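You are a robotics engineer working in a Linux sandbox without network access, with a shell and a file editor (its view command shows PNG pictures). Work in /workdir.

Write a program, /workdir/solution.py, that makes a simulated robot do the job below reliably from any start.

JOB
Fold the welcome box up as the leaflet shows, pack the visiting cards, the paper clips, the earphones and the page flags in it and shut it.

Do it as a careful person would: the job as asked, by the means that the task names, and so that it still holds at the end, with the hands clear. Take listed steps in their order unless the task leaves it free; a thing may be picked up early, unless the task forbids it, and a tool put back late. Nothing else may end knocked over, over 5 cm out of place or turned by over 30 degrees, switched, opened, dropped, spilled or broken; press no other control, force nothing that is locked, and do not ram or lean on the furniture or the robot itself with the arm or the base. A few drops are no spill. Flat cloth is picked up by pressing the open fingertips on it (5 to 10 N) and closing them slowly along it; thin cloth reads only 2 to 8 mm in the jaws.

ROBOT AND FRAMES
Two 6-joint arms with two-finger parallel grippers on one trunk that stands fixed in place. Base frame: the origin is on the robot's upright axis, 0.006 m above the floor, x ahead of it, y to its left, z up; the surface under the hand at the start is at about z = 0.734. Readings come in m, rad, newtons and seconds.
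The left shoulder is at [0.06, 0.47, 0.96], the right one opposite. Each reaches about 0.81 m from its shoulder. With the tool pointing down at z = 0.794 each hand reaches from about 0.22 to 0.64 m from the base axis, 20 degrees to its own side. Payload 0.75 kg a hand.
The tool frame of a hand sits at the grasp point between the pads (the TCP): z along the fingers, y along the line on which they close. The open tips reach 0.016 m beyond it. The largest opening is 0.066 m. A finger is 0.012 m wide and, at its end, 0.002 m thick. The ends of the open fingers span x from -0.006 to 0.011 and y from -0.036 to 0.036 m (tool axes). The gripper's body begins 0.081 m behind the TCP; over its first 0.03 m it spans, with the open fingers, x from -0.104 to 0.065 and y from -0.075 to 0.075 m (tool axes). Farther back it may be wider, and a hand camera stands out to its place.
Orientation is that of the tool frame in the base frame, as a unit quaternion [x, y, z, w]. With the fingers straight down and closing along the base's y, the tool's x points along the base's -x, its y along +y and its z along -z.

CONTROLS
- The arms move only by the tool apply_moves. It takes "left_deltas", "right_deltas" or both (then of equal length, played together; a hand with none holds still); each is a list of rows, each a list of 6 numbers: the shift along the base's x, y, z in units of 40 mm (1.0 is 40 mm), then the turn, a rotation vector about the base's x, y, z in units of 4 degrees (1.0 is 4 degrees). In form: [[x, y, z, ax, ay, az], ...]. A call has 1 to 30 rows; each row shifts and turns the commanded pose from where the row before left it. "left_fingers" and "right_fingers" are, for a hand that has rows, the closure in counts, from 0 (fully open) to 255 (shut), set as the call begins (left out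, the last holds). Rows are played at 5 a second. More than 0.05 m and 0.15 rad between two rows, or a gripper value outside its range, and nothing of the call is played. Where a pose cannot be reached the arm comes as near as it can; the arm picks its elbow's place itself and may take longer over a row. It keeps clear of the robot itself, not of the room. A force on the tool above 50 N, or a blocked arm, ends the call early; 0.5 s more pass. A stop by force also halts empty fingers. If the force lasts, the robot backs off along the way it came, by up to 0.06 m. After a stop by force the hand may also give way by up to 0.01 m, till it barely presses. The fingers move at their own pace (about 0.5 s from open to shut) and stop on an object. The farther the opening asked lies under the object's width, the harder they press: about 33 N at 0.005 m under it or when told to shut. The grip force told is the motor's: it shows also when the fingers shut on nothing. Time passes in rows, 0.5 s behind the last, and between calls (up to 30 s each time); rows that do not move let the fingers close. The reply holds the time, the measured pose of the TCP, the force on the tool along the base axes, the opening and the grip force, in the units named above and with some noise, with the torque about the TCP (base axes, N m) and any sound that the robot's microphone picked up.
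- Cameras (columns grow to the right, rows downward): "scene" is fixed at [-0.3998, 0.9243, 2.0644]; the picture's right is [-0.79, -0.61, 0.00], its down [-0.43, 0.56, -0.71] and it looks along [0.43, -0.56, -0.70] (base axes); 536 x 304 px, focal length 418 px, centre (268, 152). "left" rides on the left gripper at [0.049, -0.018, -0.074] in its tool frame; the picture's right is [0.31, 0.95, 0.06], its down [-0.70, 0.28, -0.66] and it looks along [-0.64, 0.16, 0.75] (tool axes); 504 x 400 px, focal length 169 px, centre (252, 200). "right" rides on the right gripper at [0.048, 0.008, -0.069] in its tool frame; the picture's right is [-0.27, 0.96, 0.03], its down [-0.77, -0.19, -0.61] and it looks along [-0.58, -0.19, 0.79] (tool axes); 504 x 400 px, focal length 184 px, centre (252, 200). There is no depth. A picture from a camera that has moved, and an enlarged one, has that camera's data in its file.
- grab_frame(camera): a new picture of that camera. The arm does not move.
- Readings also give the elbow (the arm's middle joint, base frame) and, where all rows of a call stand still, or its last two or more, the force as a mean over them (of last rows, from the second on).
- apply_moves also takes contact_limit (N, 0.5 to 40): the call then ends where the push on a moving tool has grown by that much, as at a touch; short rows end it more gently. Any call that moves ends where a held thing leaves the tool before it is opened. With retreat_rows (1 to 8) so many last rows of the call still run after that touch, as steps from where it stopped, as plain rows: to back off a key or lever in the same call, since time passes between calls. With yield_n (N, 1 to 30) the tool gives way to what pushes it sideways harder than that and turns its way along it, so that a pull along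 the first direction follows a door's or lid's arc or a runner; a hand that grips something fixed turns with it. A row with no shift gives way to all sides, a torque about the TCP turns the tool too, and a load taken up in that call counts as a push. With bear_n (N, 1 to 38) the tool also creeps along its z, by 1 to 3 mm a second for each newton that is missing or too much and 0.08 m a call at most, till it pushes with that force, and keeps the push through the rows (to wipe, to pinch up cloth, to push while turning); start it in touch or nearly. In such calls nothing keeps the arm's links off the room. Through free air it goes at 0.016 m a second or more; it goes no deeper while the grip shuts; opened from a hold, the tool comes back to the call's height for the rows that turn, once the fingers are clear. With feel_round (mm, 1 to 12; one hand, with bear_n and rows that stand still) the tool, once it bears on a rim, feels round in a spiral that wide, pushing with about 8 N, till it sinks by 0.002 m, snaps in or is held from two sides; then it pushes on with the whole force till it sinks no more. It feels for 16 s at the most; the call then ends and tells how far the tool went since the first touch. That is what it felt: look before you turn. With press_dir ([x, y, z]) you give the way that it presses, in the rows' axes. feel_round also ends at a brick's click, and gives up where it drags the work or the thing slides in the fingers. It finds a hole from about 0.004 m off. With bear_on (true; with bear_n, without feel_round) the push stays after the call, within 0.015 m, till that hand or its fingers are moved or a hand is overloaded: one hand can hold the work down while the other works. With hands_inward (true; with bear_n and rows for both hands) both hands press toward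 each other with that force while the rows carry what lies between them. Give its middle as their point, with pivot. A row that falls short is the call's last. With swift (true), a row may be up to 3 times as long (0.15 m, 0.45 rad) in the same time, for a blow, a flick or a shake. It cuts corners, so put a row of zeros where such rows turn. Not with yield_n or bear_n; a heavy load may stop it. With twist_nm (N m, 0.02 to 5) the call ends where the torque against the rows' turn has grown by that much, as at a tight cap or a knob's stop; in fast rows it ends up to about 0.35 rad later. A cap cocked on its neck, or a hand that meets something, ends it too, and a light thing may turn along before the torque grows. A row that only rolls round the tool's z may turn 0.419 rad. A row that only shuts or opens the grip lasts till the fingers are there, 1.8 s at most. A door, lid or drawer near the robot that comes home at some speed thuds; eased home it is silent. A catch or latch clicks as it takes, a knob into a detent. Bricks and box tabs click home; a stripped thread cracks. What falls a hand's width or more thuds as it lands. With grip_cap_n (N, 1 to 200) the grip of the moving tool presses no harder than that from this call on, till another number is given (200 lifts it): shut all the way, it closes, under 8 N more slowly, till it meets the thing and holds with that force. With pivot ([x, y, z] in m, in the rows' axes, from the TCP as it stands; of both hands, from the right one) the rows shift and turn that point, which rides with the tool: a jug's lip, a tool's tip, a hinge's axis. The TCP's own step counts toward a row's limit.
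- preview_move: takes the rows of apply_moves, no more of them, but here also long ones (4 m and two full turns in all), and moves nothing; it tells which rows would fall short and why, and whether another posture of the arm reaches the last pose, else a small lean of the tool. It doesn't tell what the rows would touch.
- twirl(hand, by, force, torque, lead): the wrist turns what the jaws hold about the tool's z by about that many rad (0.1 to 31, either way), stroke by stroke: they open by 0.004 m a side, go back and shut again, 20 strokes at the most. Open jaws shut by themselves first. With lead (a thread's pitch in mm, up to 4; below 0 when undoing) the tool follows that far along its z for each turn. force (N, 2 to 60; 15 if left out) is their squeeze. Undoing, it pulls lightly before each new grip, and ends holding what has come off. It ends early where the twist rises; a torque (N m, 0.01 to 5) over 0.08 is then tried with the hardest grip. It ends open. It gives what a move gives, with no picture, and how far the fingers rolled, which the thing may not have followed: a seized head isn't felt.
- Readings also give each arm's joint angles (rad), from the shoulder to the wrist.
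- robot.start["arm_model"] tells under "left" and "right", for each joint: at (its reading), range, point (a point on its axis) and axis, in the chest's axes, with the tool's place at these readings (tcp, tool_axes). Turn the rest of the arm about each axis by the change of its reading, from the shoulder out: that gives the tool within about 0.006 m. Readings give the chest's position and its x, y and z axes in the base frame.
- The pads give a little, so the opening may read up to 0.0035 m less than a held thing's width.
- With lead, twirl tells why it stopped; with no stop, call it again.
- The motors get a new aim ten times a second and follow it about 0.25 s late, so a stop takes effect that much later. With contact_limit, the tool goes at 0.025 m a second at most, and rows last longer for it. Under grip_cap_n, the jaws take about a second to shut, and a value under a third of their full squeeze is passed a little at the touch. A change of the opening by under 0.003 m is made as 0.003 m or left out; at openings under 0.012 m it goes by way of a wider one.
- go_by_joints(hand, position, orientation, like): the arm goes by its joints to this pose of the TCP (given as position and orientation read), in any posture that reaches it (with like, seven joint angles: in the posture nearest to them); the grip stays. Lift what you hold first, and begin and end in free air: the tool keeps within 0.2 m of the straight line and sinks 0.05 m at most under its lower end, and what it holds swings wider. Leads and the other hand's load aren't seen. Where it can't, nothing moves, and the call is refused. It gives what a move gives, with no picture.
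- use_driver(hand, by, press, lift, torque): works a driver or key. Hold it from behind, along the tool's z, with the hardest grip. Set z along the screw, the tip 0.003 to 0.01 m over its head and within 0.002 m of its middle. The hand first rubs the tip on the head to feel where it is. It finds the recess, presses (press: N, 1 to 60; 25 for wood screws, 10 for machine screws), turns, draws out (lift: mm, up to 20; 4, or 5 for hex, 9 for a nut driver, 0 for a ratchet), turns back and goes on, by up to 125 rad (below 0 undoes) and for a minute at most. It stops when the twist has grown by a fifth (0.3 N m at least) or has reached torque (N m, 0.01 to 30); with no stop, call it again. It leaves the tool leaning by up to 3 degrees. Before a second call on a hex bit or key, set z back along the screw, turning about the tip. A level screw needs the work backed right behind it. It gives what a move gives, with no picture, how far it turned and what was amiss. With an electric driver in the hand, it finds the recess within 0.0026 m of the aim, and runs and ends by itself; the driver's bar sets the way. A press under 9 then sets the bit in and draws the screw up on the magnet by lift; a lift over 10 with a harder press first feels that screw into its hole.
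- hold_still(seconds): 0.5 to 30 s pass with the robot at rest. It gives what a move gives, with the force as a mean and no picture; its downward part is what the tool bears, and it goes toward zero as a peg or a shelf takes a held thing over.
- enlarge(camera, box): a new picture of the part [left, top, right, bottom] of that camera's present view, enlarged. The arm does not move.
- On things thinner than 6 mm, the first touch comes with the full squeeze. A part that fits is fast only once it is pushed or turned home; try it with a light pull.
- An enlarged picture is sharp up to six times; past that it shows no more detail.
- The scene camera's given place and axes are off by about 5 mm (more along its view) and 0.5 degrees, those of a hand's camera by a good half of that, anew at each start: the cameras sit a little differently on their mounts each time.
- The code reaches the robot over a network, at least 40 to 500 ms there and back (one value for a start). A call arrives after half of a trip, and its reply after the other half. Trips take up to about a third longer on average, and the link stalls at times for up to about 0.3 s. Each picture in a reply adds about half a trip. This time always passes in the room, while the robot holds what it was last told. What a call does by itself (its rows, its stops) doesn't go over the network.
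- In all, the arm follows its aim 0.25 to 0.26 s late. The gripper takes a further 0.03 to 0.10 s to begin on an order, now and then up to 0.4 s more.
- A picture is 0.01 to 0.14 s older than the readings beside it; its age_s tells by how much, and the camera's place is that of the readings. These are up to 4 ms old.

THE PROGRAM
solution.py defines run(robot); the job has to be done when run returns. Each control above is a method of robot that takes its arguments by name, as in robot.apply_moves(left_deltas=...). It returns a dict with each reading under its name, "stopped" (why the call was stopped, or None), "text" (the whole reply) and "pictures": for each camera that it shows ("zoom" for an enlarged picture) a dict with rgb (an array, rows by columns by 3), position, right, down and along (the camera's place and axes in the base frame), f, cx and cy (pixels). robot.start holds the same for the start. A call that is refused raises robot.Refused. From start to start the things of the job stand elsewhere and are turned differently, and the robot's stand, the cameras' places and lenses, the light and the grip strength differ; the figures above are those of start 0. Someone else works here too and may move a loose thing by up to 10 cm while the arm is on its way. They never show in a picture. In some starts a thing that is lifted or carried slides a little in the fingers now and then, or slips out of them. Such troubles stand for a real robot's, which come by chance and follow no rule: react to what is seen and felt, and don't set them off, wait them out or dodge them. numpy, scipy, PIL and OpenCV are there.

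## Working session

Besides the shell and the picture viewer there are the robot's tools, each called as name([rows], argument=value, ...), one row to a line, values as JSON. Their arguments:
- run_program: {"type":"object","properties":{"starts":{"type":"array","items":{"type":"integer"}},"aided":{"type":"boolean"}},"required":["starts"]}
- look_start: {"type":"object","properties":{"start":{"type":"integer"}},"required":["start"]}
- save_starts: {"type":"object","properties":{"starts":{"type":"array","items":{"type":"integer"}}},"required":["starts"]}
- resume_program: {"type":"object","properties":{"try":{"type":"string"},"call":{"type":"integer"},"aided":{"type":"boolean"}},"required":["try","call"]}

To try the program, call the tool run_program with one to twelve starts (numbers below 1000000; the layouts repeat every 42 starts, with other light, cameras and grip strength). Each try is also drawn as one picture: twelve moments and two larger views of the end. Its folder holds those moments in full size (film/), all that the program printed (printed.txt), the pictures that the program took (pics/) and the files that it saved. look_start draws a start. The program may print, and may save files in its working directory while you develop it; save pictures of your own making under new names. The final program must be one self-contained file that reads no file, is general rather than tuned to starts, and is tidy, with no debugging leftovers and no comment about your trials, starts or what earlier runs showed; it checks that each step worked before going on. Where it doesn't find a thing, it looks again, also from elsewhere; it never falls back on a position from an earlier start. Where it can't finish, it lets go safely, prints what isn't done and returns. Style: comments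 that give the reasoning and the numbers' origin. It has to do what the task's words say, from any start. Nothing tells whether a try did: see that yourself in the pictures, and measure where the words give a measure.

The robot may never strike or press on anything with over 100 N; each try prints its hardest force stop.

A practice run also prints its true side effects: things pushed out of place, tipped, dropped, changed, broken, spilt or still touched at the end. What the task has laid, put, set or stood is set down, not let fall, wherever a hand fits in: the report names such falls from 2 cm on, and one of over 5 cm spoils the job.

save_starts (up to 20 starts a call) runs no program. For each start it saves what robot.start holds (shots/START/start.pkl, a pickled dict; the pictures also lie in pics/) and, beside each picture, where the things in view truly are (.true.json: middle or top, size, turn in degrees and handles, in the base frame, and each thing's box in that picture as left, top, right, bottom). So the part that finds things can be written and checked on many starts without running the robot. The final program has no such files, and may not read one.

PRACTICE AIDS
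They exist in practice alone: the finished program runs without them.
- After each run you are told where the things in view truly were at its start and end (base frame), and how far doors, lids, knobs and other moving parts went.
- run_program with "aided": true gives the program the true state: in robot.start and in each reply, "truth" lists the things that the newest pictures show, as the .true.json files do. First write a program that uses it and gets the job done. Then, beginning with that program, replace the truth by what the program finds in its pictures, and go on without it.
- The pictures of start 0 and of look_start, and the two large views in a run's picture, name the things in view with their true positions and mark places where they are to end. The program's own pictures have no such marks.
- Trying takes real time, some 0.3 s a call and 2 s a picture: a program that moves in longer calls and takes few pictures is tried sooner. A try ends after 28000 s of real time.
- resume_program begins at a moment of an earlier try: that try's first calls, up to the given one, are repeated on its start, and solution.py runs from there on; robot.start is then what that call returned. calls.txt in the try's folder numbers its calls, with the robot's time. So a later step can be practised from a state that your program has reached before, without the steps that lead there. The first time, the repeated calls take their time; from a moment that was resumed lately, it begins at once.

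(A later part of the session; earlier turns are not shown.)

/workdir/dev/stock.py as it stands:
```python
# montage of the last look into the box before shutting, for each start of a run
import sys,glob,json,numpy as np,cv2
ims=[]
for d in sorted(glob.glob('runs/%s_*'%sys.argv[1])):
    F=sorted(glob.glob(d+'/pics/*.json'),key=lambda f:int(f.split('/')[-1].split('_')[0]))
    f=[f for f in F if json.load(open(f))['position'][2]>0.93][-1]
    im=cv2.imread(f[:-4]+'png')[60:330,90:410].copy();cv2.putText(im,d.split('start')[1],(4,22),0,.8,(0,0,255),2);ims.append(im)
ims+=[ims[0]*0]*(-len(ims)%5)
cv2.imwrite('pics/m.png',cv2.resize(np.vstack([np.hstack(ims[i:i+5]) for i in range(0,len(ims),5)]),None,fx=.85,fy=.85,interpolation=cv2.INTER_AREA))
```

run_program(starts=[126,127,128,129,130,131,132,133,134,135,136,137])

```text
start 126: the program ran to its end; ended at 2187 s after 961 calls; force stops 0; side effects: none; picture: runs/109_start126/film.png
truly, at the start (base frame, m): welcome box middle [0.337, -0.112, 0.735], turned -9.0 degrees; visiting cards middle [0.523, 0.282, 0.744], turned 97.0 degrees; welcome box inside top [0.337, -0.11, 0.736], turned -9.0 degrees; paper clips middle [0.379, 0.316, 0.743], turned -16.0 degrees; earphones middle [0.54, -0.362, 0.744], turned 134.0 degrees; page flags middle [0.365, -0.359, 0.743], turned -128.0 degrees; welcome box lid middle [0.371, 0.093, 0.735], turned to 0.0 degrees (shut 90.0, open 0.0); welcome box back wall middle [0.354, -0.007, 0.735], turned to -0.0 degrees (shut 90.0, open 0.0); welcome box left lid wing middle [0.272, 0.112, 0.735], turned to 0.0 degrees (shut 90.0, open 0.0); welcome box left back ear middle [0.245, 0.011, 0.735], turned to 0.0 degrees (shut 90.0, open 0.0); welcome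 box right lid wing middle [0.471, 0.079, 0.735], turned to 0.0 degrees (shut 90.0, open 0.0); welcome box lid flap middle [0.387, 0.188, 0.735], turned to 0.0 degrees (shut 90.0, open 0.0); welcome box right back ear middle [0.464, -0.026, 0.735], turned to 0.0 degrees (shut 90.0, open 0.0); welcome box front wall middle [0.319, -0.217, 0.735], turned to -0.0 degrees (shut 90.0, open 0.0); welcome box right front ear middle [0.429, -0.236, 0.735], turned to -0.0 degrees (shut 90.0, open 0.0); welcome box wall top middle [0.315, -0.244, 0.735], turned to -0.0 degrees (shut 90.0, open 0.0)
truly, at the end (base frame, m): welcome box middle [0.408, 0.0, 0.735], turned 2.0 degrees; visiting cards middle [0.431, 0.039, 0.747], turned 1.0 degrees; welcome box inside top [0.408, 0.001, 0.736], turned 2.0 degrees; paper clips middle [0.374, -0.028, 0.746], turned 180.0 degrees; earphones middle [0.443, -0.026, 0.747], turned 180.0 degrees; page flags middle [0.36, 0.039, 0.746], turned 92.0 degrees; fuse carrier middle [0.35, 0.465, 0.754], turned -39.0 degrees; fuse block middle [0.35, 0.465, 0.743], turned -39.0 degrees; fuse module middle [0.452, 0.533, 0.751], turned -136.0 degrees; mains module middle [0.596, 0.487, 0.751], turned -62.0 degrees; welcome box wall top middle [0.41, -0.079, 0.784], turned to 88.5 degrees (shut 90.0, open 0.0); welcome box front wall middle [0.41, -0.082, 0.76], turned to 89.4 degrees (shut 90.0, open 0.0); welcome box back wall middle [0.405, 0.082, 0.76], turned to 87.3 degrees (shut 90.0, open 0.0); welcome box lid flap middle [0.41, -0.07, 0.768], turned to 88.4 degrees (shut 90.0, open 0.0); welcome box inner wall middle [0.41, -0.075, 0.76], turned to 90.6 degrees (shut 90.0, open 0.0); mains module middle [0.627, 0.614, 0.751], turned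 -122.0 degrees
truly, parts that move: welcome box lid turns from 90 (shut) to 0 (open) degrees: 0 at the start, -1.2 to 91 on the way, 91 at the end; welcome box back wall turns from 90 (shut) to 0 (open) degrees: -0 at the start, -0.7 to 90.6 on the way, 87.3 at the end; welcome box left lid wing turns from 90 (shut) to 0 (open) degrees: 0 at the start, 0 to 152.4 on the way, 91.1 at the end; welcome box left back ear turns from 90 (shut) to 0 (open) degrees: 0 at the start, 0 to 146.5 on the way, 90 at the end; welcome box right lid wing turns from 90 (shut) to 0 (open) degrees: 0 at the start, 0 to 156.9 on the way, 93.9 at the end; welcome box lid flap turns from 90 (shut) to 0 (open) degrees: 0 at the start, 0 to 122.6 on the way, 88.4 at the end; welcome box right back ear turns from 90 (shut) to 0 (open) degrees: 0 at the start, 0 to 149 on the way, 90 at the end; welcome box front wall turns from 90 (shut) to 0 (open) degrees: -0 at the start, -0 to 94.7 on the way, 89.4 at the end
The box is folded, packed and shut.

start 127: the program ran to its end; ended at 1980 s after 917 calls; force stops 0; side effects: none; picture: runs/109_start127/film.png
truly, at the start (base frame, m): welcome box middle [0.441, -0.162, 0.751], turned 1.0 degrees; visiting cards middle [0.315, 0.353, 0.76], turned -79.0 degrees; welcome box inside top [0.441, -0.16, 0.752], turned 1.0 degrees; paper clips middle [0.443, 0.285, 0.759], turned 178.0 degrees; earphones middle [0.325, -0.422, 0.76], turned -61.0 degrees; page flags middle [0.612, -0.426, 0.758], turned -3.0 degrees; welcome box front wall middle [0.443, -0.268, 0.751], turned to -0.0 degrees (shut 90.0, open 0.0); welcome box wall top middle [0.444, -0.296, 0.751], turned to -0.0 degrees (shut 90.0, open 0.0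); welcome box inner wall middle [0.444, -0.324, 0.751], turned to 0.0 degrees (shut 90.0, open 0.0); welcome box right front ear middle [0.554, -0.267, 0.751], turned to -0.0 degrees (shut 90.0, open 0.0); welcome box left front ear middle [0.332, -0.272, 0.751], turned to -0.0 degrees (shut 90.0, open 0.0); welcome box left lid wing middle [0.335, 0.046, 0.751], turned to 0.0 degrees (shut 90.0, open 0.0); welcome box right side middle [0.552, -0.16, 0.751], turned to 0.0 degrees (shut 90.0, open 0.0); welcome box lid middle [0.436, 0.045, 0.751], turned to 0.0 degrees (shut 90.0, open 0.0); welcome box left side middle [0.33, -0.164, 0.751], turned to 0.0 degrees (shut 90.0, open 0.0); welcome box lid flap middle [0.434, 0.142, 0.751], turned to 0.0 degrees (shut 90.0, open 0.0)
truly, at the end (base frame, m): welcome box middle [0.409, -0.002, 0.751], turned -1.0 degrees; visiting cards middle [0.384, -0.027, 0.763], turned -1.0 degrees; paper clips middle [0.444, 0.045, 0.762], turned 0.0 degrees; earphones middle [0.377, 0.043, 0.763], turned 179.0 degrees; fuse carrier middle [0.393, 0.483, 0.77], turned -84.0 degrees; fuse block middle [0.393, 0.483, 0.759], turned -84.0 degrees; fuse module middle [0.43, 0.574, 0.767], turned -114.0 degrees; mains module middle [0.588, 0.555, 0.767], turned -79.0 degrees; welcome box wall top middle [0.409, -0.08, 0.8], turned to 90.7 degrees (shut 90.0, open 0.0); welcome box front wall middle [0.409, -0.084, 0.775], turned to 89.4 degrees (shut 90.0, open 0.0); welcome box back wall middle [0.41, 0.081, 0.775], turned to 87.4 degrees (shut 90.0, open 0.0); welcome box left back ear middle [0.351, 0.077, 0.775], turned to 89.4 degrees (shut 90.0, open 0.0); welcome box inner wall middle [0.409, -0.077, 0.775], turned to 88.5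 degrees (shut 90.0, open 0.0); welcome box lid flap middle [0.409, -0.072, 0.78], turned to 87.1 degrees (shut 90.0, open 0.0); welcome box right back ear middle [0.47, 0.076, 0.775], turned to 89.4 degrees (shut 90.0, open 0.0); mains module middle [0.587, 0.664, 0.767], turned -123.0 degrees
truly, parts that move: welcome box front wall turns from 90 (shut) to 0 (open) degrees: -0 at the start, -0 to 94.2 on the way, 89.4 at the end; welcome box wall top turns from 90 (shut) to 0 (open) degrees: -0 at the start, -0 to 97.9 on the way, 90.7 at the end; welcome box inner wall turns from 90 (shut) to 0 (open) degrees: 0 at the start, -0.7 to 111.4 on the way, 88.5 at the end; welcome box right front ear turns from 90 (shut) to 0 (open) degrees: -0 at the start, -18.8 to 145.7 on the way, 89.6 at the end; welcome box left front ear turns from 90 (shut) to 0 (open) degrees: -0 at the start, -6 to 143.2 on the way, 89.6 at the end; welcome box left lid wing turns from 90 (shut) to 0 (open) degrees: 0 at the start, 0 to 151.8 on the way, 90.7 at the end; welcome box right side turns from 90 (shut) to 0 (open) degrees: 0 at the start, 0 to 131 on the way, 89.5 at the end; welcome box lid turns from 90 (shut) to 0 (open) degrees: 0 at the start, -1 to 92.5 on the way, 92.5 at the end
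The box is folded, packed and shut.

start 128: the program ran to its end; ended at 2166 s after 867 calls; force stops 0; side effects: none; picture: runs/109_start128/film.png
truly, at the start (base frame, m): welcome box middle [0.438, -0.068, 0.74], turned 163.0 degrees; visiting cards middle [0.3, -0.51, 0.749], turned -170.0 degrees; welcome box inside top [0.437, -0.069, 0.741], turned 163.0 degrees; paper clips middle [0.506, -0.385, 0.748], turned 129.0 degrees; earphones middle [0.575, 0.241, 0.749], turned -27.0 degrees; page flags middle [0.601, 0.379, 0.747], turned -44.0 degrees; welcome box right front ear middle [0.364, 0.068, 0.74], turned to -0.0 degrees (shut 90.0, open 0.0); welcome box right side middle [0.332, -0.034, 0.74], turned to 0.0 degrees (shut 90.0, open 0.0); welcome box wall top middle [0.478, 0.06, 0.74], turned to -0.0 degrees (shut 90.0, open 0.0); welcome box inner wall middle [0.486, 0.087, 0.74], turned to 0.0 degrees (shut 90.0, open 0.0); welcome box front wall middle [0.47, 0.034, 0.74], turned to -0.0 degrees (shut 90.0, open 0.0); welcome box lid middle [0.376, -0.265, 0.74], turned to 0.0 degrees (shut 90.0, open 0.0); welcome box left lid wing middle [0.471, -0.299, 0.74], turned to 0.0 degrees (shut 90.0, open 0.0); welcome box lid flap middle [0.347, -0.357, 0.74], turned to 0.0 degrees (shut 90.0, open 0.0); welcome box back wall middle [0.406, -0.169, 0.74], turned to -0.0 degrees (shut 90.0, open 0.0); welcome box right lid wing middle [0.279, -0.238, 0.74], turned to 0.0 degrees (shut 90.0, open 0.0)
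truly, at the end (base frame, m): welcome box middle [0.403, 0.009, 0.74], turned -180.0 degrees; fuse block middle [0.399, 0.501, 0.748], turned -58.0 degrees; fuse module middle [0.495, 0.511, 0.756], turned -121.0 degrees; mains module middle [0.607, 0.497, 0.756], turned -74.0 degrees; end block middle [0.394, 0.645, 0.754], turned -84.0 degrees; mains module middle [0.512, 0.639, 0.756], turned -51.0 degrees; welcome box wall top middle [0.402, 0.088, 0.789], turned to 89.1 degrees (shut 90.0, open 0.0); welcome box front wall middle [0.402, 0.091, 0.765], turned to 89.4 degrees (shut 90.0, open 0.0); welcome box back wall middle [0.403, -0.074, 0.765], turned to 87.5 degrees (shut 90.0, open 0.0); welcome box leaflet middle [0.698, -0.162, 0.871], turned -95.0 degrees; welcome box lid middle [0.403, 0.002, 0.787], turned to 93.8 degrees (shut 90.0, open 0.0)
truly, parts that move: welcome box right front ear turns from 90 (shut) to 0 (open) degrees: -0 at the start, -6.9 to 144.1 on the way, 89.6 at the end; welcome box right side turns from 90 (shut) to 0 (open) degrees: 0 at the start, 0 to 130.2 on the way, 89.5 at the end; welcome box wall top turns from 90 (shut) to 0 (open) degrees: -0 at the start, -0.1 to 95 on the way, 89.1 at the end; welcome box inner wall turns from 90 (shut) to 0 (open) degrees: 0 at the start, 0 to 112.9 on the way, 90.1 at the end; welcome box front wall turns from 90 (shut) to 0 (open) degrees: -0 at the start, -0 to 93.9 on the way, 89.4 at the end; welcome box lid turns from 90 (shut) to 0 (open) degrees: 0 at the start, -1.1 to 93.8 on the way, 93.8 at the end; welcome box left lid wing turns from 90 (shut) to 0 (open) degrees: 0 at the start, 0 to 152.8 on the way, 91.4 at the end; welcome box lid flap turns from 90 (shut) to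 0 (open) degrees: 0 at the start, 0 to 122.2 on the way, 85.9 at the end
The box is folded, packed and shut.

start 129: the program ran to its end; ended at 1989 s after 924 calls; force stops 0; side effects: none; picture: runs/109_start129/film.png
truly, at the start (base frame, m): welcome box middle [0.453, -0.006, 0.747], turned -17.0 degrees; visiting cards middle [0.322, 0.34, 0.755], turned 41.0 degrees; welcome box inside top [0.453, -0.004, 0.748], turned -17.0 degrees; paper clips middle [0.472, -0.326, 0.755], turned 147.0 degrees; earphones middle [0.338, 0.235, 0.756], turned 179.0 degrees; page flags middle [0.531, -0.269, 0.754], turned 163.0 degrees; welcome box left front ear middle [0.315, -0.076, 0.747], turned to -0.0 degrees (shut 90.0, open 0.0); welcome box inner wall middle [0.406, -0.16, 0.747], turned to 0.0 degrees (shut 90.0, open 0.0); welcome box wall top middle [0.414, -0.134, 0.747], turned to -0.0 degrees (shut 90.0, open 0.0); welcome box front wall middle [0.422, -0.107, 0.747], turned to -0.0 degrees (shut 90.0, open 0.0); welcome box left side middle [0.346, 0.027, 0.747], turned to 0.0 degrees (shut 90.0, open 0.0); welcome box left back ear middle [0.377, 0.128, 0.747], turned to 0.0 degrees (shut 90.0, open 0.0); welcome box right front ear middle [0.528, -0.141, 0.747], turned to -0.0 degrees (shut 90.0, open 0.0); welcome box left lid wing middle [0.418, 0.225, 0.747], turned to 0.0 degrees (shut 90.0, open 0.0); welcome box right side middle [0.559, -0.038, 0.747], turned to 0.0 degrees (shut 90.0, open 0.0); welcome box back wall middle [0.484, 0.096, 0.747], turned to -0.0 degrees (shut 90.0, open 0.0)
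truly, at the end (base frame, m): welcome box middle [0.405, -0.004, 0.747], turned 1.0 degrees; visiting cards middle [0.429, 0.029, 0.758], turned -177.0 degrees; welcome box inside top [0.405, -0.003, 0.748], turned 1.0 degrees; paper clips middle [0.441, -0.032, 0.758], turned 0.0 degrees; earphones middle [0.373, -0.032, 0.759], turned 0.0 degrees; page flags middle [0.353, 0.036, 0.757], turned 91.0 degrees; fuse module middle [0.464, 0.505, 0.763], turned -64.0 degrees; mains module middle [0.59, 0.523, 0.763], turned -64.0 degrees; welcome box wall top middle [0.405, -0.083, 0.796], turned to 89.4 degrees (shut 90.0, open 0.0); welcome box front wall middle [0.406, -0.086, 0.771], turned to 89.4 degrees (shut 90.0, open 0.0); welcome box back wall middle [0.404, 0.078, 0.771], turned to 87.4 degrees (shut 90.0, open 0.0); welcome box inner wall middle [0.405, -0.079, 0.772], turned to 89.7 degrees (shut 90.0, open 0.0); welcome box left back ear middle [0.345, 0.073, 0.771], turned to 89.4 degrees (shut 90.0, open 0.0); welcome box lid flap middle [0.405, -0.075, 0.778], turned to 87.7 degrees (shut 90.0, open 0.0); welcome box right back ear middle [0.462, 0.075, 0.771], turned to 89.5 degrees (shut 90.0, open 0.0); welcome box lid middle [0.405, 0.003, 0.797], turned to 91.8 degrees (shut 90.0, open 0.0)
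truly, parts that move: welcome box left front ear turns from 90 (shut) to 0 (open) degrees: -0 at the start, -11.1 to 143.5 on the way, 89.6 at the end; welcome box inner wall turns from 90 (shut) to 0 (open) degrees: 0 at the start, -1.2 to 111.1 on the way, 89.7 at the end; welcome box wall top turns from 90 (shut) to 0 (open) degrees: -0 at the start, -0 to 95 on the way, 89.4 at the end; welcome box front wall turns from 90 (shut) to 0 (open) degrees: -0 at the start, -0 to 94.8 on the way, 89.4 at the end; welcome box left side turns from 90 (shut) to 0 (open) degrees: 0 at the start, 0 to 128.2 on the way, 89.4 at the end; welcome box left back ear turns from 90 (shut) to 0 (open) degrees: 0 at the start, 0 to 145.2 on the way, 89.4 at the end; welcome box right front ear turns from 90 (shut) to 0 (open) degrees: -0 at the start, -6.1 to 144.7 on the way, 89.6 at the end; welcome box left lid wing turns from 90 (shut) to 0 (open) degrees: 0 at the start, 0 to 153.6 on the way, 91.9 at the end
The box is folded, packed and shut.

start 130: the program ran to its end; ended at 1962 s after 903 calls; force stops 0; side effects: none; picture: runs/109_start130/film.png
truly, at the start (base frame, m): welcome box middle [0.453, -0.041, 0.744], turned 26.0 degrees; visiting cards middle [0.399, 0.454, 0.753], turned -116.0 degrees; welcome box inside top [0.452, -0.039, 0.746], turned 26.0 degrees; paper clips middle [0.368, -0.39, 0.753], turned 179.0 degrees; earphones middle [0.419, 0.292, 0.754], turned 122.0 degrees; page flags middle [0.619, -0.403, 0.752], turned 95.0 degrees; welcome box left side middle [0.353, -0.089, 0.744], turned to 0.0 degrees (shut 90.0, open 0.0); welcome box left front ear middle [0.399, -0.186, 0.744], turned to -0.0 degrees (shut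 90.0, open 0.0); welcome box left back ear middle [0.307, 0.006, 0.744], turned to 0.0 degrees (shut 90.0, open 0.0); welcome box front wall middle [0.499, -0.137, 0.744], turned to -0.0 degrees (shut 90.0, open 0.0); welcome box left lid wing middle [0.271, 0.105, 0.744], turned to 0.0 degrees (shut 90.0, open 0.0); welcome box wall top middle [0.511, -0.162, 0.744], turned to -0.0 degrees (shut 90.0, open 0.0); welcome box inner wall middle [0.523, -0.187, 0.744], turned to 0.0 degrees (shut 90.0, open 0.0); welcome box lid middle [0.363, 0.146, 0.744], turned to 0.0 degrees (shut 90.0, open 0.0); welcome box back wall middle [0.407, 0.055, 0.744], turned to -0.0 degrees (shut 90.0, open 0.0); welcome box lid flap middle [0.321, 0.233, 0.744], turned to 0.0 degrees (shut 90.0, open 0.0)
truly, at the end (base frame, m): welcome box middle [0.399, 0.0, 0.744], turned 0.0 degrees; visiting cards middle [0.377, -0.025, 0.756], turned 0.0 degrees; paper clips middle [0.365, 0.048, 0.756], turned -1.0 degrees; earphones middle [0.431, 0.044, 0.757], turned 179.0 degrees; fuse carrier middle [0.315, 0.573, 0.764], turned -89.0 degrees; fuse module middle [0.44, 0.586, 0.761], turned -120.0 degrees; fuse block middle [0.315, 0.573, 0.753], turned -89.0 degrees; mains module middle [0.525, 0.551, 0.761], turned -60.0 degrees; welcome box wall top middle [0.399, -0.079, 0.794], turned to 88.8 degrees (shut 90.0, open 0.0); welcome box front wall middle [0.399, -0.082, 0.769], turned to 89.4 degrees (shut 90.0, open 0.0); welcome box inner wall middle [0.399, -0.075, 0.769], turned to 90.3 degrees (shut 90.0, open 0.0); welcome box back wall middle [0.4, 0.083, 0.769], turned to 87.3 degrees (shut 90.0, open 0.0); welcome box left back ear middle [0.34, 0.079, 0.769], turned to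 89.4 degrees (shut 90.0, open 0.0); welcome box right back ear middle [0.459, 0.078, 0.769], turned to 89.4 degrees (shut 90.0, open 0.0); welcome box lid middle [0.399, 0.007, 0.796], turned to 90.8 degrees (shut 90.0, open 0.0)
truly, parts that move: welcome box left side turns from 90 (shut) to 0 (open) degrees: 0 at the start, 0 to 131.6 on the way, 89.5 at the end; welcome box left front ear turns from 90 (shut) to 0 (open) degrees: -0 at the start, -7.7 to 144.4 on the way, 89.6 at the end; welcome box left back ear turns from 90 (shut) to 0 (open) degrees: 0 at the start, 0 to 147.5 on the way, 89.4 at the end; welcome box front wall turns from 90 (shut) to 0 (open) degrees: -0 at the start, -0 to 94.6 on the way, 89.4 at the end; welcome box left lid wing turns from 90 (shut) to 0 (open) degrees: 0 at the start, 0 to 150.3 on the way, 89.8 at the end; welcome box wall top turns from 90 (shut) to 0 (open) degrees: -0 at the start, -0 to 95 on the way, 88.8 at the end; welcome box inner wall turns from 90 (shut) to 0 (open) degrees: 0 at the start, -1.2 to 111.6 on the way, 90.3 at the end; welcome box lid turns from 90 (shut) to 0 (open) degrees: 0 at the start, -1.3 to 92.3 on the way, 90.8 at the end
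The box is folded, packed and shut.

start 131: the program ran to its end; ended at 2010 s after 922 calls; force stops 0; side effects: none; picture: runs/109_start131/film.png
truly, at the start (base frame, m): welcome box middle [0.331, -0.079, 0.738], turned 9.0 degrees; visiting cards middle [0.397, 0.296, 0.746], turned -75.0 degrees; welcome box inside top [0.331, -0.078, 0.739], turned 9.0 degrees; paper clips middle [0.385, 0.443, 0.746], turned 97.0 degrees; earphones middle [0.391, -0.354, 0.748], turned -80.0 degrees; page flags middle [0.495, -0.264, 0.746], turned 5.0 degrees; welcome box lid middle [0.298, 0.125, 0.738], turned to 0.0 degrees (shut 90.0, open 0.0); welcome box right lid wing middle [0.397, 0.145, 0.738], turned to 0.0 degrees (shut 90.0, open 0.0); welcome box back wall middle [0.314, 0.026, 0.738], turned to -0.0 degrees (shut 90.0, open 0.0); welcome box lid flap middle [0.283, 0.221, 0.738], turned to 0.0 degrees (shut 90.0, open 0.0); welcome box right back ear middle [0.424, 0.043, 0.738], turned to 0.0 degrees (shut 90.0, open 0.0); welcome box left lid wing middle [0.198, 0.113, 0.738], turned to 0.0 degrees (shut 90.0, open 0.0); welcome box left back ear middle [0.205, 0.008, 0.738], turned to 0.0 degrees (shut 90.0, open 0.0); welcome box right side middle [0.441, -0.062, 0.738], turned to 0.0 degrees (shut 90.0, open 0.0); welcome box front wall middle [0.348, -0.184, 0.738], turned to -0.0 degrees (shut 90.0, open 0.0); welcome box wall top middle [0.352, -0.212, 0.738], turned to -0.0 degrees (shut 90.0, open 0.0)
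truly, at the end (base frame, m): welcome box middle [0.402, -0.004, 0.738], turned 1.0 degrees; visiting cards middle [0.426, 0.033, 0.749], turned -179.0 degrees; welcome box inside top [0.402, -0.002, 0.739], turned 1.0 degrees; paper clips middle [0.365, -0.037, 0.749], turned 0.0 degrees; earphones middle [0.431, -0.029, 0.751], turned 0.0 degrees; page flags middle [0.356, 0.036, 0.749], turned -89.0 degrees; mains module middle [0.504, 0.476, 0.754], turned -74.0 degrees; fuse module middle [0.329, 0.583, 0.754], turned -46.0 degrees; fuse block middle [0.223, 0.512, 0.746], turned -49.0 degrees; mains module middle [0.393, 0.645, 0.754], turned -105.0 degrees; end block middle [0.25, 0.623, 0.751], turned -122.0 degrees; welcome box wall top middle [0.402, -0.082, 0.787], turned to 89.3 degrees (shut 90.0, open 0.0); welcome box back wall middle [0.401, 0.079, 0.763], turned to 87.3 degrees (shut 90.0, open 0.0); welcome box front wall middle [0.403, -0.086, 0.763], turned to 89.4 degrees (shut 90.0, open 0.0); welcome box lid flap middle [0.402, -0.074, 0.773], turned to 88.7 degrees (shut 90.0, open 0.0); welcome box left back ear middle [0.341, 0.074, 0.763], turned to 89.4 degrees (shut 90.0, open 0.0)
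truly, parts that move: welcome box lid turns from 90 (shut) to 0 (open) degrees: 0 at the start, -1.2 to 90.7 on the way, 90.6 at the end; welcome box right lid wing turns from 90 (shut) to 0 (open) degrees: 0 at the start, 0 to 160.3 on the way, 96 at the end; welcome box back wall turns from 90 (shut) to 0 (open) degrees: -0 at the start, -2 to 90.6 on the way, 87.3 at the end; welcome box lid flap turns from 90 (shut) to 0 (open) degrees: 0 at the start, 0 to 125.2 on the way, 88.7 at the end; welcome box right back ear turns from 90 (shut) to 0 (open) degrees: 0 at the start, -0.6 to 147 on the way, 90 at the end; welcome box left lid wing turns from 90 (shut) to 0 (open) degrees: 0 at the start, 0 to 151.8 on the way, 90.7 at the end; welcome box left back ear turns from 90 (shut) to 0 (open) degrees: 0 at the start, 0 to 149.3 on the way, 89.4 at the end; welcome box right side turns from 90 (shut) to 0 (open) degrees: 0 at the start, 0 to 134.3 on the way, 89.4 at the end
The box is folded, packed and shut.

start 132: the program ran to its end; ended at 2175 s after 853 calls; force stops 0; side effects: none; picture: runs/109_start132/film.png
truly, at the start (base frame, m): welcome box middle [0.393, -0.099, 0.743], turned -5.0 degrees; visiting cards middle [0.325, 0.301, 0.752], turned -170.0 degrees; welcome box inside top [0.393, -0.098, 0.745], turned -5.0 degrees; paper clips middle [0.669, -0.398, 0.752], turned -170.0 degrees; earphones middle [0.429, -0.395, 0.752], turned 99.0 degrees; page flags middle [0.604, 0.328, 0.751], turned 63.0 degrees; welcome box front wall middle [0.384, -0.205, 0.743], turned to -0.0 degrees (shut 90.0, open 0.0); welcome box wall top middle [0.381, -0.233, 0.743], turned to -0.0 degrees (shut 90.0, open 0.0); welcome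 box inner wall middle [0.378, -0.26, 0.743], turned to 0.0 degrees (shut 90.0, open 0.0); welcome box left front ear middle [0.273, -0.196, 0.743], turned to -0.0 degrees (shut 90.0, open 0.0); welcome box right front ear middle [0.494, -0.216, 0.743], turned to -0.0 degrees (shut 90.0, open 0.0); welcome box left side middle [0.282, -0.089, 0.743], turned to 0.0 degrees (shut 90.0, open 0.0); welcome box right side middle [0.504, -0.109, 0.743], turned to 0.0 degrees (shut 90.0, open 0.0); welcome box left lid wing middle [0.312, 0.119, 0.743], turned to 0.0 degrees (shut 90.0, open 0.0); welcome box back wall middle [0.403, 0.006, 0.743], turned to -0.0 degrees (shut 90.0, open 0.0); welcome box left back ear middle [0.292, 0.016, 0.743], turned to 0.0 degrees (shut 90.0, open 0.0)
truly, at the end (base frame, m): welcome box middle [0.405, -0.01, 0.743], turned 0.0 degrees; visiting cards middle [0.382, 0.027, 0.755], turned -180.0 degrees; welcome box inside top [0.405, -0.009, 0.745], turned 0.0 degrees; paper clips middle [0.442, -0.037, 0.755], turned -179.0 degrees; page flags middle [0.452, 0.031, 0.754], turned 90.0 degrees; welcome box wall top middle [0.406, -0.089, 0.793], turned to 90.4 degrees (shut 90.0, open 0.0); welcome box front wall middle [0.406, -0.092, 0.768], turned to 89.4 degrees (shut 90.0, open 0.0); welcome box inner wall middle [0.406, -0.085, 0.768], turned to 88.8 degrees (shut 90.0, open 0.0); welcome box lid flap middle [0.406, -0.081, 0.771], turned to 86.5 degrees (shut 90.0, open 0.0); welcome box back wall middle [0.404, 0.072, 0.768], turned to 87.5 degrees (shut 90.0, open 0.0); welcome box left back ear middle [0.345, 0.068, 0.768], turned to 89.4 degrees (shut 90.0, open 0.0); welcome box right back ear middle [0.464, 0.069,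 0.768], turned to 89.4 degrees (shut 90.0, open 0.0); welcome box lid middle [0.405, -0.003, 0.792], turned to 93.2 degrees (shut 90.0, open 0.0); welcome box left side middle [0.318, -0.011, 0.768], turned to 89.5 degrees (shut 90.0, open 0.0)
truly, parts that move: welcome box front wall turns from 90 (shut) to 0 (open) degrees: -0 at the start, -0 to 98.5 on the way, 89.4 at the end; welcome box wall top turns from 90 (shut) to 0 (open) degrees: -0 at the start, -0 to 98.2 on the way, 90.4 at the end; welcome box inner wall turns from 90 (shut) to 0 (open) degrees: 0 at the start, -0.6 to 110.6 on the way, 88.8 at the end; welcome box left front ear turns from 90 (shut) to 0 (open) degrees: -0 at the start, -13.3 to 144.4 on the way, 89.6 at the end; welcome box right front ear turns from 90 (shut) to 0 (open) degrees: -0 at the start, -3 to 145.7 on the way, 89.6 at the end; welcome box left side turns from 90 (shut) to 0 (open) degrees: 0 at the start, 0 to 130.8 on the way, 89.5 at the end; welcome box right side turns from 90 (shut) to 0 (open) degrees: 0 at the start, 0 to 129.6 on the way, 89.5 at the end; welcome box left lid wing turns from 90 (shut) to 0 (open) degrees: 0 at the start, 0 to 149.9 on the way, 89.6 at the end
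The box is folded, packed and shut.

start 133: the program ran to its end; ended at 2169 s after 993 calls; force stops 0; side effects: none; picture: runs/109_start133/film.png
truly, at the start (base frame, m): welcome box middle [0.474, 0.095, 0.751], turned -175.0 degrees; visiting cards middle [0.386, -0.341, 0.76], turned -167.0 degrees; welcome box inside top [0.474, 0.093, 0.753], turned -175.0 degrees; paper clips middle [0.568, 0.302, 0.76], turned 32.0 degrees; earphones middle [0.388, 0.358, 0.761], turned 145.0 degrees; page flags middle [0.478, -0.402, 0.759], turned -24.0 degrees; welcome box right lid wing middle [0.394, -0.125, 0.751], turned to 0.0 degrees (shut 90.0, open 0.0); welcome box right back ear middle [0.374, -0.021, 0.751], turned to 0.0 degrees (shut 90.0, open 0.0); welcome box lid middle [0.494, -0.112, 0.751], turned to 0.0 degrees (shut 90.0, open 0.0); welcome box lid flap middle [0.503, -0.208, 0.751], turned to 0.0 degrees (shut 90.0, open 0.0); welcome box back wall middle [0.484, -0.011, 0.751], turned to -0.0 degrees (shut 90.0, open 0.0); welcome box right side middle [0.364, 0.084, 0.751], turned to 0.0 degrees (shut 90.0, open 0.0); welcome box right front ear middle [0.354, 0.191, 0.751], turned to -0.0 degrees (shut 90.0, open 0.0); welcome box left lid wing middle [0.595, -0.105, 0.751], turned to 0.0 degrees (shut 90.0, open 0.0); welcome box front wall middle [0.464, 0.2, 0.751], turned to -0.0 degrees (shut 90.0, open 0.0); welcome box wall top middle [0.462, 0.228, 0.751], turned to -0.0 degrees (shut 90.0, open 0.0)
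truly, at the end (base frame, m): welcome box middle [0.409, 0.005, 0.751], turned -179.0 degrees; fuse module middle [0.417, 0.571, 0.768], turned -80.0 degrees; fuse block middle [0.302, 0.561, 0.76], turned -75.0 degrees; mains module middle [0.552, 0.58, 0.768], turned -106.0 degrees; end block middle [0.341, 0.667, 0.765], turned -107.0 degrees; welcome box wall top middle [0.408, 0.083, 0.8], turned to 87.7 degrees (shut 90.0, open 0.0); welcome box front wall middle [0.408, 0.087, 0.776], turned to 89.4 degrees (shut 90.0, open 0.0); welcome box inner wall middle [0.408, 0.08, 0.776], turned to 91.4 degrees (shut 90.0, open 0.0); welcome box back wall middle [0.41, -0.077, 0.776], turned to 89.7 degrees (shut 90.0, open 0.0); mains module middle [0.482, 0.716, 0.768], turned -86.0 degrees; welcome box lid middle [0.409, 0.0, 0.797], turned to 92.7 degrees (shut 90.0, open 0.0)
truly, parts that move: welcome box right lid wing turns from 90 (shut) to 0 (open) degrees: 0 at the start, 0 to 152.9 on the way, 91.4 at the end; welcome box right back ear turns from 90 (shut) to 0 (open) degrees: 0 at the start, 0 to 148.5 on the way, 89.6 at the end; welcome box lid turns from 90 (shut) to 0 (open) degrees: 0 at the start, -1.1 to 92.7 on the way, 92.7 at the end; welcome box lid flap turns from 90 (shut) to 0 (open) degrees: 0 at the start, 0 to 122.2 on the way, 87.4 at the end; welcome box back wall turns from 90 (shut) to 0 (open) degrees: -0 at the start, -0.2 to 90.6 on the way, 89.7 at the end; welcome box right side turns from 90 (shut) to 0 (open) degrees: 0 at the start, 0 to 132.2 on the way, 89.5 at the end; welcome box right front ear turns from 90 (shut) to 0 (open) degrees: -0 at the start, -21.9 to 105.1 on the way, 89.6 at the end; welcome box left lid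 wing turns from 90 (shut) to 0 (open) degrees: 0 at the start, 0 to 155.7 on the way, 93.2 at the end
The box is folded, packed and shut.

start 134: the program ran to its end; ended at 2009 s after 958 calls; force stops 0; side effects: none; picture: runs/109_start134/film.png
truly, at the start (base frame, m): welcome box middle [0.403, -0.08, 0.749], turned 18.0 degrees; visiting cards middle [0.416, -0.452, 0.757], turned -62.0 degrees; welcome box inside top [0.402, -0.079, 0.75], turned 18.0 degrees; paper clips middle [0.377, -0.318, 0.757], turned -153.0 degrees; earphones middle [0.458, 0.332, 0.758], turned 158.0 degrees; page flags middle [0.348, 0.329, 0.756], turned -108.0 degrees; welcome box left side middle [0.297, -0.115, 0.749], turned to 0.0 degrees (shut 90.0, open 0.0); welcome box lid middle [0.338, 0.117, 0.749], turned to 0.0 degrees (shut 90.0, open 0.0); welcome box left front ear middle [0.331, -0.217, 0.749], turned to -0.0 degrees (shut 90.0, open 0.0); welcome box back wall middle [0.37, 0.021, 0.749], turned to -0.0 degrees (shut 90.0, open 0.0); welcome box left lid wing middle [0.242, 0.088, 0.749], turned to 0.0 degrees (shut 90.0, open 0.0); welcome box front wall middle [0.436, -0.181, 0.749], turned to -0.0 degrees (shut 90.0, open 0.0); welcome box right lid wing middle [0.433, 0.151, 0.749], turned to 0.0 degrees (shut 90.0, open 0.0); welcome box lid flap middle [0.308, 0.208, 0.749], turned to 0.0 degrees (shut 90.0, open 0.0); welcome box wall top middle [0.444, -0.208, 0.749], turned to -0.0 degrees (shut 90.0, open 0.0); welcome box left back ear middle [0.264, -0.014, 0.749], turned to 0.0 degrees (shut 90.0, open 0.0)
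truly, at the end (base frame, m): welcome box middle [0.403, -0.006, 0.749], turned 0.0 degrees; visiting cards middle [0.429, -0.031, 0.76], turned -179.0 degrees; welcome box inside top [0.403, -0.004, 0.75], turned 0.0 degrees; paper clips middle [0.367, 0.039, 0.76], turned 0.0 degrees; earphones middle [0.434, 0.037, 0.761], turned -180.0 degrees; page flags middle [0.362, -0.028, 0.759], turned 90.0 degrees; fuse block middle [0.378, 0.492, 0.757], turned -38.0 degrees; fuse module middle [0.47, 0.566, 0.765], turned -116.0 degrees; end block middle [0.368, 0.621, 0.762], turned -116.0 degrees; mains module middle [0.583, 0.568, 0.765], turned -89.0 degrees; welcome box wall top middle [0.404, -0.085, 0.798], turned to 90.2 degrees (shut 90.0, open 0.0); mains module middle [0.555, 0.652, 0.765], turned -43.0 degrees; welcome box front wall middle [0.404, -0.088, 0.773], turned to 89.4 degrees (shut 90.0, open 0.0); welcome box inner wall middle [0.404, -0.081, 0.774], turned to 89.0 degrees (shut 90.0, open 0.0); welcome box back wall middle [0.402, 0.077, 0.773], turned to 87.3 degrees (shut 90.0, open 0.0); welcome box left back ear middle [0.344, 0.072, 0.773], turned to 89.5 degrees (shut 90.0, open 0.0)
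truly, parts that move: welcome box left side turns from 90 (shut) to 0 (open) degrees: 0 at the start, 0 to 131.8 on the way, 91.1 at the end; welcome box lid turns from 90 (shut) to 0 (open) degrees: 0 at the start, -0.9 to 91.1 on the way, 91.1 at the end; welcome box left front ear turns from 90 (shut) to 0 (open) degrees: -0 at the start, -10.8 to 144 on the way, 89.6 at the end; welcome box back wall turns from 90 (shut) to 0 (open) degrees: -0 at the start, -0.7 to 90.5 on the way, 87.3 at the end; welcome box left lid wing turns from 90 (shut) to 0 (open) degrees: 0 at the start, 0 to 150.9 on the way, 90.2 at the end; welcome box front wall turns from 90 (shut) to 0 (open) degrees: -0 at the start, -0 to 94.4 on the way, 89.4 at the end; welcome box right lid wing turns from 90 (shut) to 0 (open) degrees: 0 at the start, 0 to 153.1 on the way, 91.5 at the end; welcome box lid flap turns from 90 (shut) to 0 (open) degrees: 0 at the start, 0 to 120.2 on the way, 88.3 at the end
The box is folded, packed and shut.

start 135: the program ran to its end; ended at 2052 s after 939 calls; force stops 0; side effects: none; picture: runs/109_start135/film.png
truly, at the start (base frame, m): welcome box middle [0.395, -0.166, 0.749], turned 6.0 degrees; visiting cards middle [0.421, -0.461, 0.758], turned -68.0 degrees; welcome box inside top [0.394, -0.164, 0.751], turned 6.0 degrees; paper clips middle [0.576, 0.308, 0.758], turned -98.0 degrees; earphones middle [0.499, -0.384, 0.759], turned -160.0 degrees; page flags middle [0.289, 0.272, 0.757], turned 147.0 degrees; welcome box inner wall middle [0.411, -0.326, 0.749], turned to 0.0 degrees (shut 90.0, open 0.0); welcome box wall top middle [0.408, -0.299, 0.749], turned to -0.0 degrees (shut 90.0, open 0.0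); welcome box front wall middle [0.405, -0.271, 0.749], turned to -0.0 degrees (shut 90.0, open 0.0); welcome box left front ear middle [0.295, -0.284, 0.749], turned to -0.0 degrees (shut 90.0, open 0.0); welcome box right front ear middle [0.516, -0.261, 0.749], turned to -0.0 degrees (shut 90.0, open 0.0); welcome box left lid wing middle [0.273, 0.033, 0.749], turned to 0.0 degrees (shut 90.0, open 0.0); welcome box left side middle [0.284, -0.177, 0.749], turned to 0.0 degrees (shut 90.0, open 0.0); welcome box lid middle [0.374, 0.041, 0.749], turned to 0.0 degrees (shut 90.0, open 0.0); welcome box left back ear middle [0.274, -0.072, 0.749], turned to 0.0 degrees (shut 90.0, open 0.0); welcome box back wall middle [0.384, -0.06, 0.749], turned to -0.0 degrees (shut 90.0, open 0.0)
truly, at the end (base frame, m): welcome box middle [0.41, 0.004, 0.749], turned 1.0 degrees; visiting cards middle [0.435, -0.017, 0.761], turned -178.0 degrees; welcome box inside top [0.41, 0.005, 0.751], turned 1.0 degrees; paper clips middle [0.442, 0.044, 0.761], turned -180.0 degrees; earphones middle [0.376, 0.048, 0.762], turned -179.0 degrees; page flags middle [0.364, -0.02, 0.76], turned 91.0 degrees; fuse module middle [0.424, 0.485, 0.766], turned -109.0 degrees; fuse carrier middle [0.279, 0.469, 0.769], turned -69.0 degrees; fuse block middle [0.279, 0.469, 0.758], turned -69.0 degrees; mains module middle [0.556, 0.482, 0.766], turned -125.0 degrees; end block middle [0.361, 0.625, 0.762], turned -41.0 degrees; mains module middle [0.529, 0.663, 0.766], turned -105.0 degrees; welcome box wall top middle [0.412, -0.075, 0.798], turned to 90.0 degrees (shut 90.0, open 0.0); welcome box back wall middle [0.408, 0.086, 0.774], turned to 87.4 degrees (shut 90.0, open 0.0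); welcome box left back ear middle [0.349, 0.081, 0.774], turned to 89.4 degrees (shut 90.0, open 0.0); welcome box front wall middle [0.412, -0.078, 0.774], turned to 89.4 degrees (shut 90.0, open 0.0)
truly, parts that move: welcome box inner wall turns from 90 (shut) to 0 (open) degrees: 0 at the start, -1.3 to 111.1 on the way, 89.2 at the end; welcome box wall top turns from 90 (shut) to 0 (open) degrees: -0 at the start, -0 to 97.9 on the way, 90 at the end; welcome box front wall turns from 90 (shut) to 0 (open) degrees: -0 at the start, -0 to 94.7 on the way, 89.4 at the end; welcome box left front ear turns from 90 (shut) to 0 (open) degrees: -0 at the start, -9.8 to 142.6 on the way, 89.6 at the end; welcome box right front ear turns from 90 (shut) to 0 (open) degrees: -0 at the start, -14.9 to 144.9 on the way, 89.6 at the end; welcome box left lid wing turns from 90 (shut) to 0 (open) degrees: 0 at the start, 0 to 151.5 on the way, 90.6 at the end; welcome box left side turns from 90 (shut) to 0 (open) degrees: 0 at the start, 0 to 130.6 on the way, 89.9 at the end; welcome box lid turns from 90 (shut) to 0 (open) degrees: 0 at the start, -1 to 92.1 on the way, 92.1 at the end
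The box is folded, packed and shut.

start 136: the program ran to its end; ended at 2098 s after 906 calls; force stops 0; side effects: none; picture: runs/109_start136/film.png
truly, at the start (base frame, m): welcome box middle [0.447, -0.081, 0.745], turned 37.0 degrees; visiting cards middle [0.458, 0.356, 0.753], turned 111.0 degrees; welcome box inside top [0.446, -0.079, 0.746], turned 37.0 degrees; paper clips middle [0.653, -0.375, 0.753], turned -37.0 degrees; earphones middle [0.607, 0.329, 0.754], turned 79.0 degrees; page flags middle [0.602, -0.258, 0.752], turned -120.0 degrees; welcome box left side middle [0.358, -0.148, 0.745], turned to 0.0 degrees (shut 90.0, open 0.0); welcome box left front ear middle [0.423, -0.233, 0.745], turned to -0.0 degrees (shut 90.0, open 0.0); welcome box lid middle [0.323, 0.085, 0.745], turned to -0.0 degrees (shut 90.0, open 0.0); welcome box right lid wing middle [0.401, 0.148, 0.745], turned to 0.0 degrees (shut 90.0, open 0.0); welcome box front wall middle [0.511, -0.166, 0.745], turned to -0.0 degrees (shut 90.0, open 0.0); welcome box lid flap middle [0.265, 0.162, 0.745], turned to 0.0 degrees (shut 90.0, open 0.0); welcome box left back ear middle [0.295, -0.063, 0.745], turned to 0.0 degrees (shut 90.0, open 0.0); welcome box wall top middle [0.528, -0.188, 0.745], turned to -0.0 degrees (shut 90.0, open 0.0); welcome box back wall middle [0.383, 0.004, 0.745], turned to -0.0 degrees (shut 90.0, open 0.0); welcome box inner wall middle [0.544, -0.21, 0.745], turned to -0.0 degrees (shut 90.0, open 0.0)
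truly, at the end (base frame, m): welcome box middle [0.412, -0.006, 0.745], turned 1.0 degrees; visiting cards middle [0.386, -0.028, 0.756], turned 0.0 degrees; paper clips middle [0.375, 0.039, 0.756], turned 0.0 degrees; earphones middle [0.442, 0.037, 0.757], turned -179.0 degrees; fuse carrier middle [0.319, 0.535, 0.764], turned -89.0 degrees; fuse block middle [0.319, 0.535, 0.753], turned -89.0 degrees; end block middle [0.327, 0.657, 0.76], turned -67.0 degrees; fuse module middle [0.446, 0.665, 0.761], turned -33.0 degrees; welcome box wall top middle [0.412, -0.085, 0.794], turned to 88.4 degrees (shut 90.0, open 0.0); mains module middle [0.626, 0.581, 0.761], turned -144.0 degrees; welcome box front wall middle [0.412, -0.088, 0.77], turned to 89.4 degrees (shut 90.0, open 0.0); welcome box inner wall middle [0.412, -0.081, 0.77], turned to 90.7 degrees (shut 90.0, open 0.0); welcome box back wall middle [0.411, 0.075, 0.77], turned to 90.3 degrees (shut 90.0, open 0.0); welcome box left back ear middle [0.352, 0.071, 0.77], turned to 89.8 degrees (shut 90.0, open 0.0); welcome box right back ear middle [0.47, 0.072, 0.77], turned to 89.8 degrees (shut 90.0, open 0.0); mains module middle [0.57, 0.715, 0.761], turned -100.0 degrees
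truly, parts that move: welcome box left side turns from 90 (shut) to 0 (open) degrees: 0 at the start, 0 to 133.5 on the way, 89.4 at the end; welcome box left front ear turns from 90 (shut) to 0 (open) degrees: -0 at the start, -19.8 to 143.8 on the way, 89.6 at the end; welcome box lid turns from 90 (shut) to 0 (open) degrees: -0 at the start, -1.1 to 91.5 on the way, 91.5 at the end; welcome box right lid wing turns from 90 (shut) to 0 (open) degrees: 0 at the start, 0 to 157.2 on the way, 94.1 at the end; welcome box front wall turns from 90 (shut) to 0 (open) degrees: -0 at the start, -0 to 94 on the way, 89.4 at the end; welcome box lid flap turns from 90 (shut) to 0 (open) degrees: 0 at the start, 0 to 119.2 on the way, 88.7 at the end; welcome box left back ear turns from 90 (shut) to 0 (open) degrees: 0 at the start, 0 to 146.2 on the way, 89.8 at the end; welcome box wall top turns from 90 (shut) to 0 (open) degrees: -0 at the start, -0 to 93.9 on the way, 88.4 at the end
The box is folded, packed and shut.

start 137: the program ran to its end; ended at 1797 s after 804 calls; force stops 0; side effects: none; picture: runs/109_start137/film.png
truly, at the start (base frame, m): welcome box middle [0.458, -0.044, 0.746], turned 17.0 degrees; visiting cards middle [0.626, -0.353, 0.755], turned -135.0 degrees; welcome box inside top [0.457, -0.043, 0.748], turned 17.0 degrees; paper clips middle [0.492, -0.399, 0.755], turned -81.0 degrees; earphones middle [0.604, 0.266, 0.756], turned -107.0 degrees; page flags middle [0.545, 0.406, 0.754], turned 123.0 degrees; welcome box left lid wing middle [0.299, 0.127, 0.746], turned to 0.0 degrees (shut 90.0, open 0.0); welcome box lid middle [0.396, 0.154, 0.746], turned to -0.0 degrees (shut 90.0, open 0.0); welcome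 box left back ear middle [0.321, 0.024, 0.746], turned to 0.0 degrees (shut 90.0, open 0.0); welcome box back wall middle [0.426, 0.057, 0.746], turned to -0.0 degrees (shut 90.0, open 0.0); welcome box lid flap middle [0.368, 0.246, 0.746], turned to 0.0 degrees (shut 90.0, open 0.0); welcome box right lid wing middle [0.492, 0.187, 0.746], turned to 0.0 degrees (shut 90.0, open 0.0); welcome box right back ear middle [0.532, 0.09, 0.746], turned to 0.0 degrees (shut 90.0, open 0.0); welcome box left side middle [0.352, -0.077, 0.746], turned to -0.0 degrees (shut 90.0, open 0.0); welcome box left front ear middle [0.384, -0.18, 0.746], turned to -0.0 degrees (shut 90.0, open 0.0); welcome box right side middle [0.564, -0.011, 0.746], turned to 0.0 degrees (shut 90.0, open 0.0)
truly, at the end (base frame, m): welcome box middle [0.406, -0.009, 0.746], turned 2.0 degrees; visiting cards middle [0.429, -0.032, 0.758], turned -178.0 degrees; welcome box inside top [0.406, -0.007, 0.748], turned 2.0 degrees; paper clips middle [0.368, 0.036, 0.758], turned -179.0 degrees; earphones middle [0.436, 0.035, 0.759], turned -178.0 degrees; page flags middle [0.36, -0.035, 0.757], turned 90.0 degrees; fuse block middle [0.327, 0.538, 0.755], turned -127.0 degrees; fuse module middle [0.486, 0.537, 0.763], turned -82.0 degrees; end block middle [0.417, 0.632, 0.761], turned -65.0 degrees; mains module middle [0.548, 0.615, 0.763], turned -99.0 degrees; mains module middle [0.621, 0.562, 0.763], turned -45.0 degrees; welcome box wall top middle [0.409, -0.088, 0.795], turned to 88.1 degrees (shut 90.0, open 0.0); welcome box front wall middle [0.409, -0.091, 0.771], turned to 89.4 degrees (shut 90.0, open 0.0); welcome box inner wall middle [0.409, -0.084, 0.771], turned to 91.1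 degrees (shut 90.0, open 0.0); welcome box back wall middle [0.403, 0.072, 0.771], turned to 90.0 degrees (shut 90.0, open 0.0); welcome box left back ear middle [0.344, 0.067, 0.771], turned to 89.6 degrees (shut 90.0, open 0.0)
truly, parts that move: welcome box left lid wing turns from 90 (shut) to 0 (open) degrees: 0 at the start, -0.1 to 151.7 on the way, 90.6 at the end; welcome box lid turns from 90 (shut) to 0 (open) degrees: -0 at the start, -1 to 91.2 on the way, 91.2 at the end; welcome box left back ear turns from 90 (shut) to 0 (open) degrees: 0 at the start, -0.3 to 143.1 on the way, 89.6 at the end; welcome box back wall turns from 90 (shut) to 0 (open) degrees: -0 at the start, -1.1 to 90.6 on the way, 90 at the end; welcome box lid flap turns from 90 (shut) to 0 (open) degrees: 0 at the start, 0 to 117.8 on the way, 89 at the end; welcome box right lid wing turns from 90 (shut) to 0 (open) degrees: 0 at the start, 0 to 152.9 on the way, 91.3 at the end; welcome box right back ear turns from 90 (shut) to 0 (open) degrees: 0 at the start, 0 to 151.9 on the way, 90.9 at the end; welcome box left side turns from 90 (shut) to 0 (open) degrees: -0 at the start, -0.6 to 134.3 on the way, 89.3 at the end
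The box is folded, packed and shut.
```

```bash
cd /workdir && cmp solution.py final_109.py && echo same && wc -l solution.py && python3 dev/stock.py 109; ls pics | head; ls runs | tail -15
```

```text
same
2084 solution.py
a.png
m.png
m2.png
106_start117
107_start122
108_start122
109_start126
109_start127
109_start128
109_start129
109_start130
109_start131
109_start132
109_start133
109_start134
109_start135
109_start136
109_start137
```

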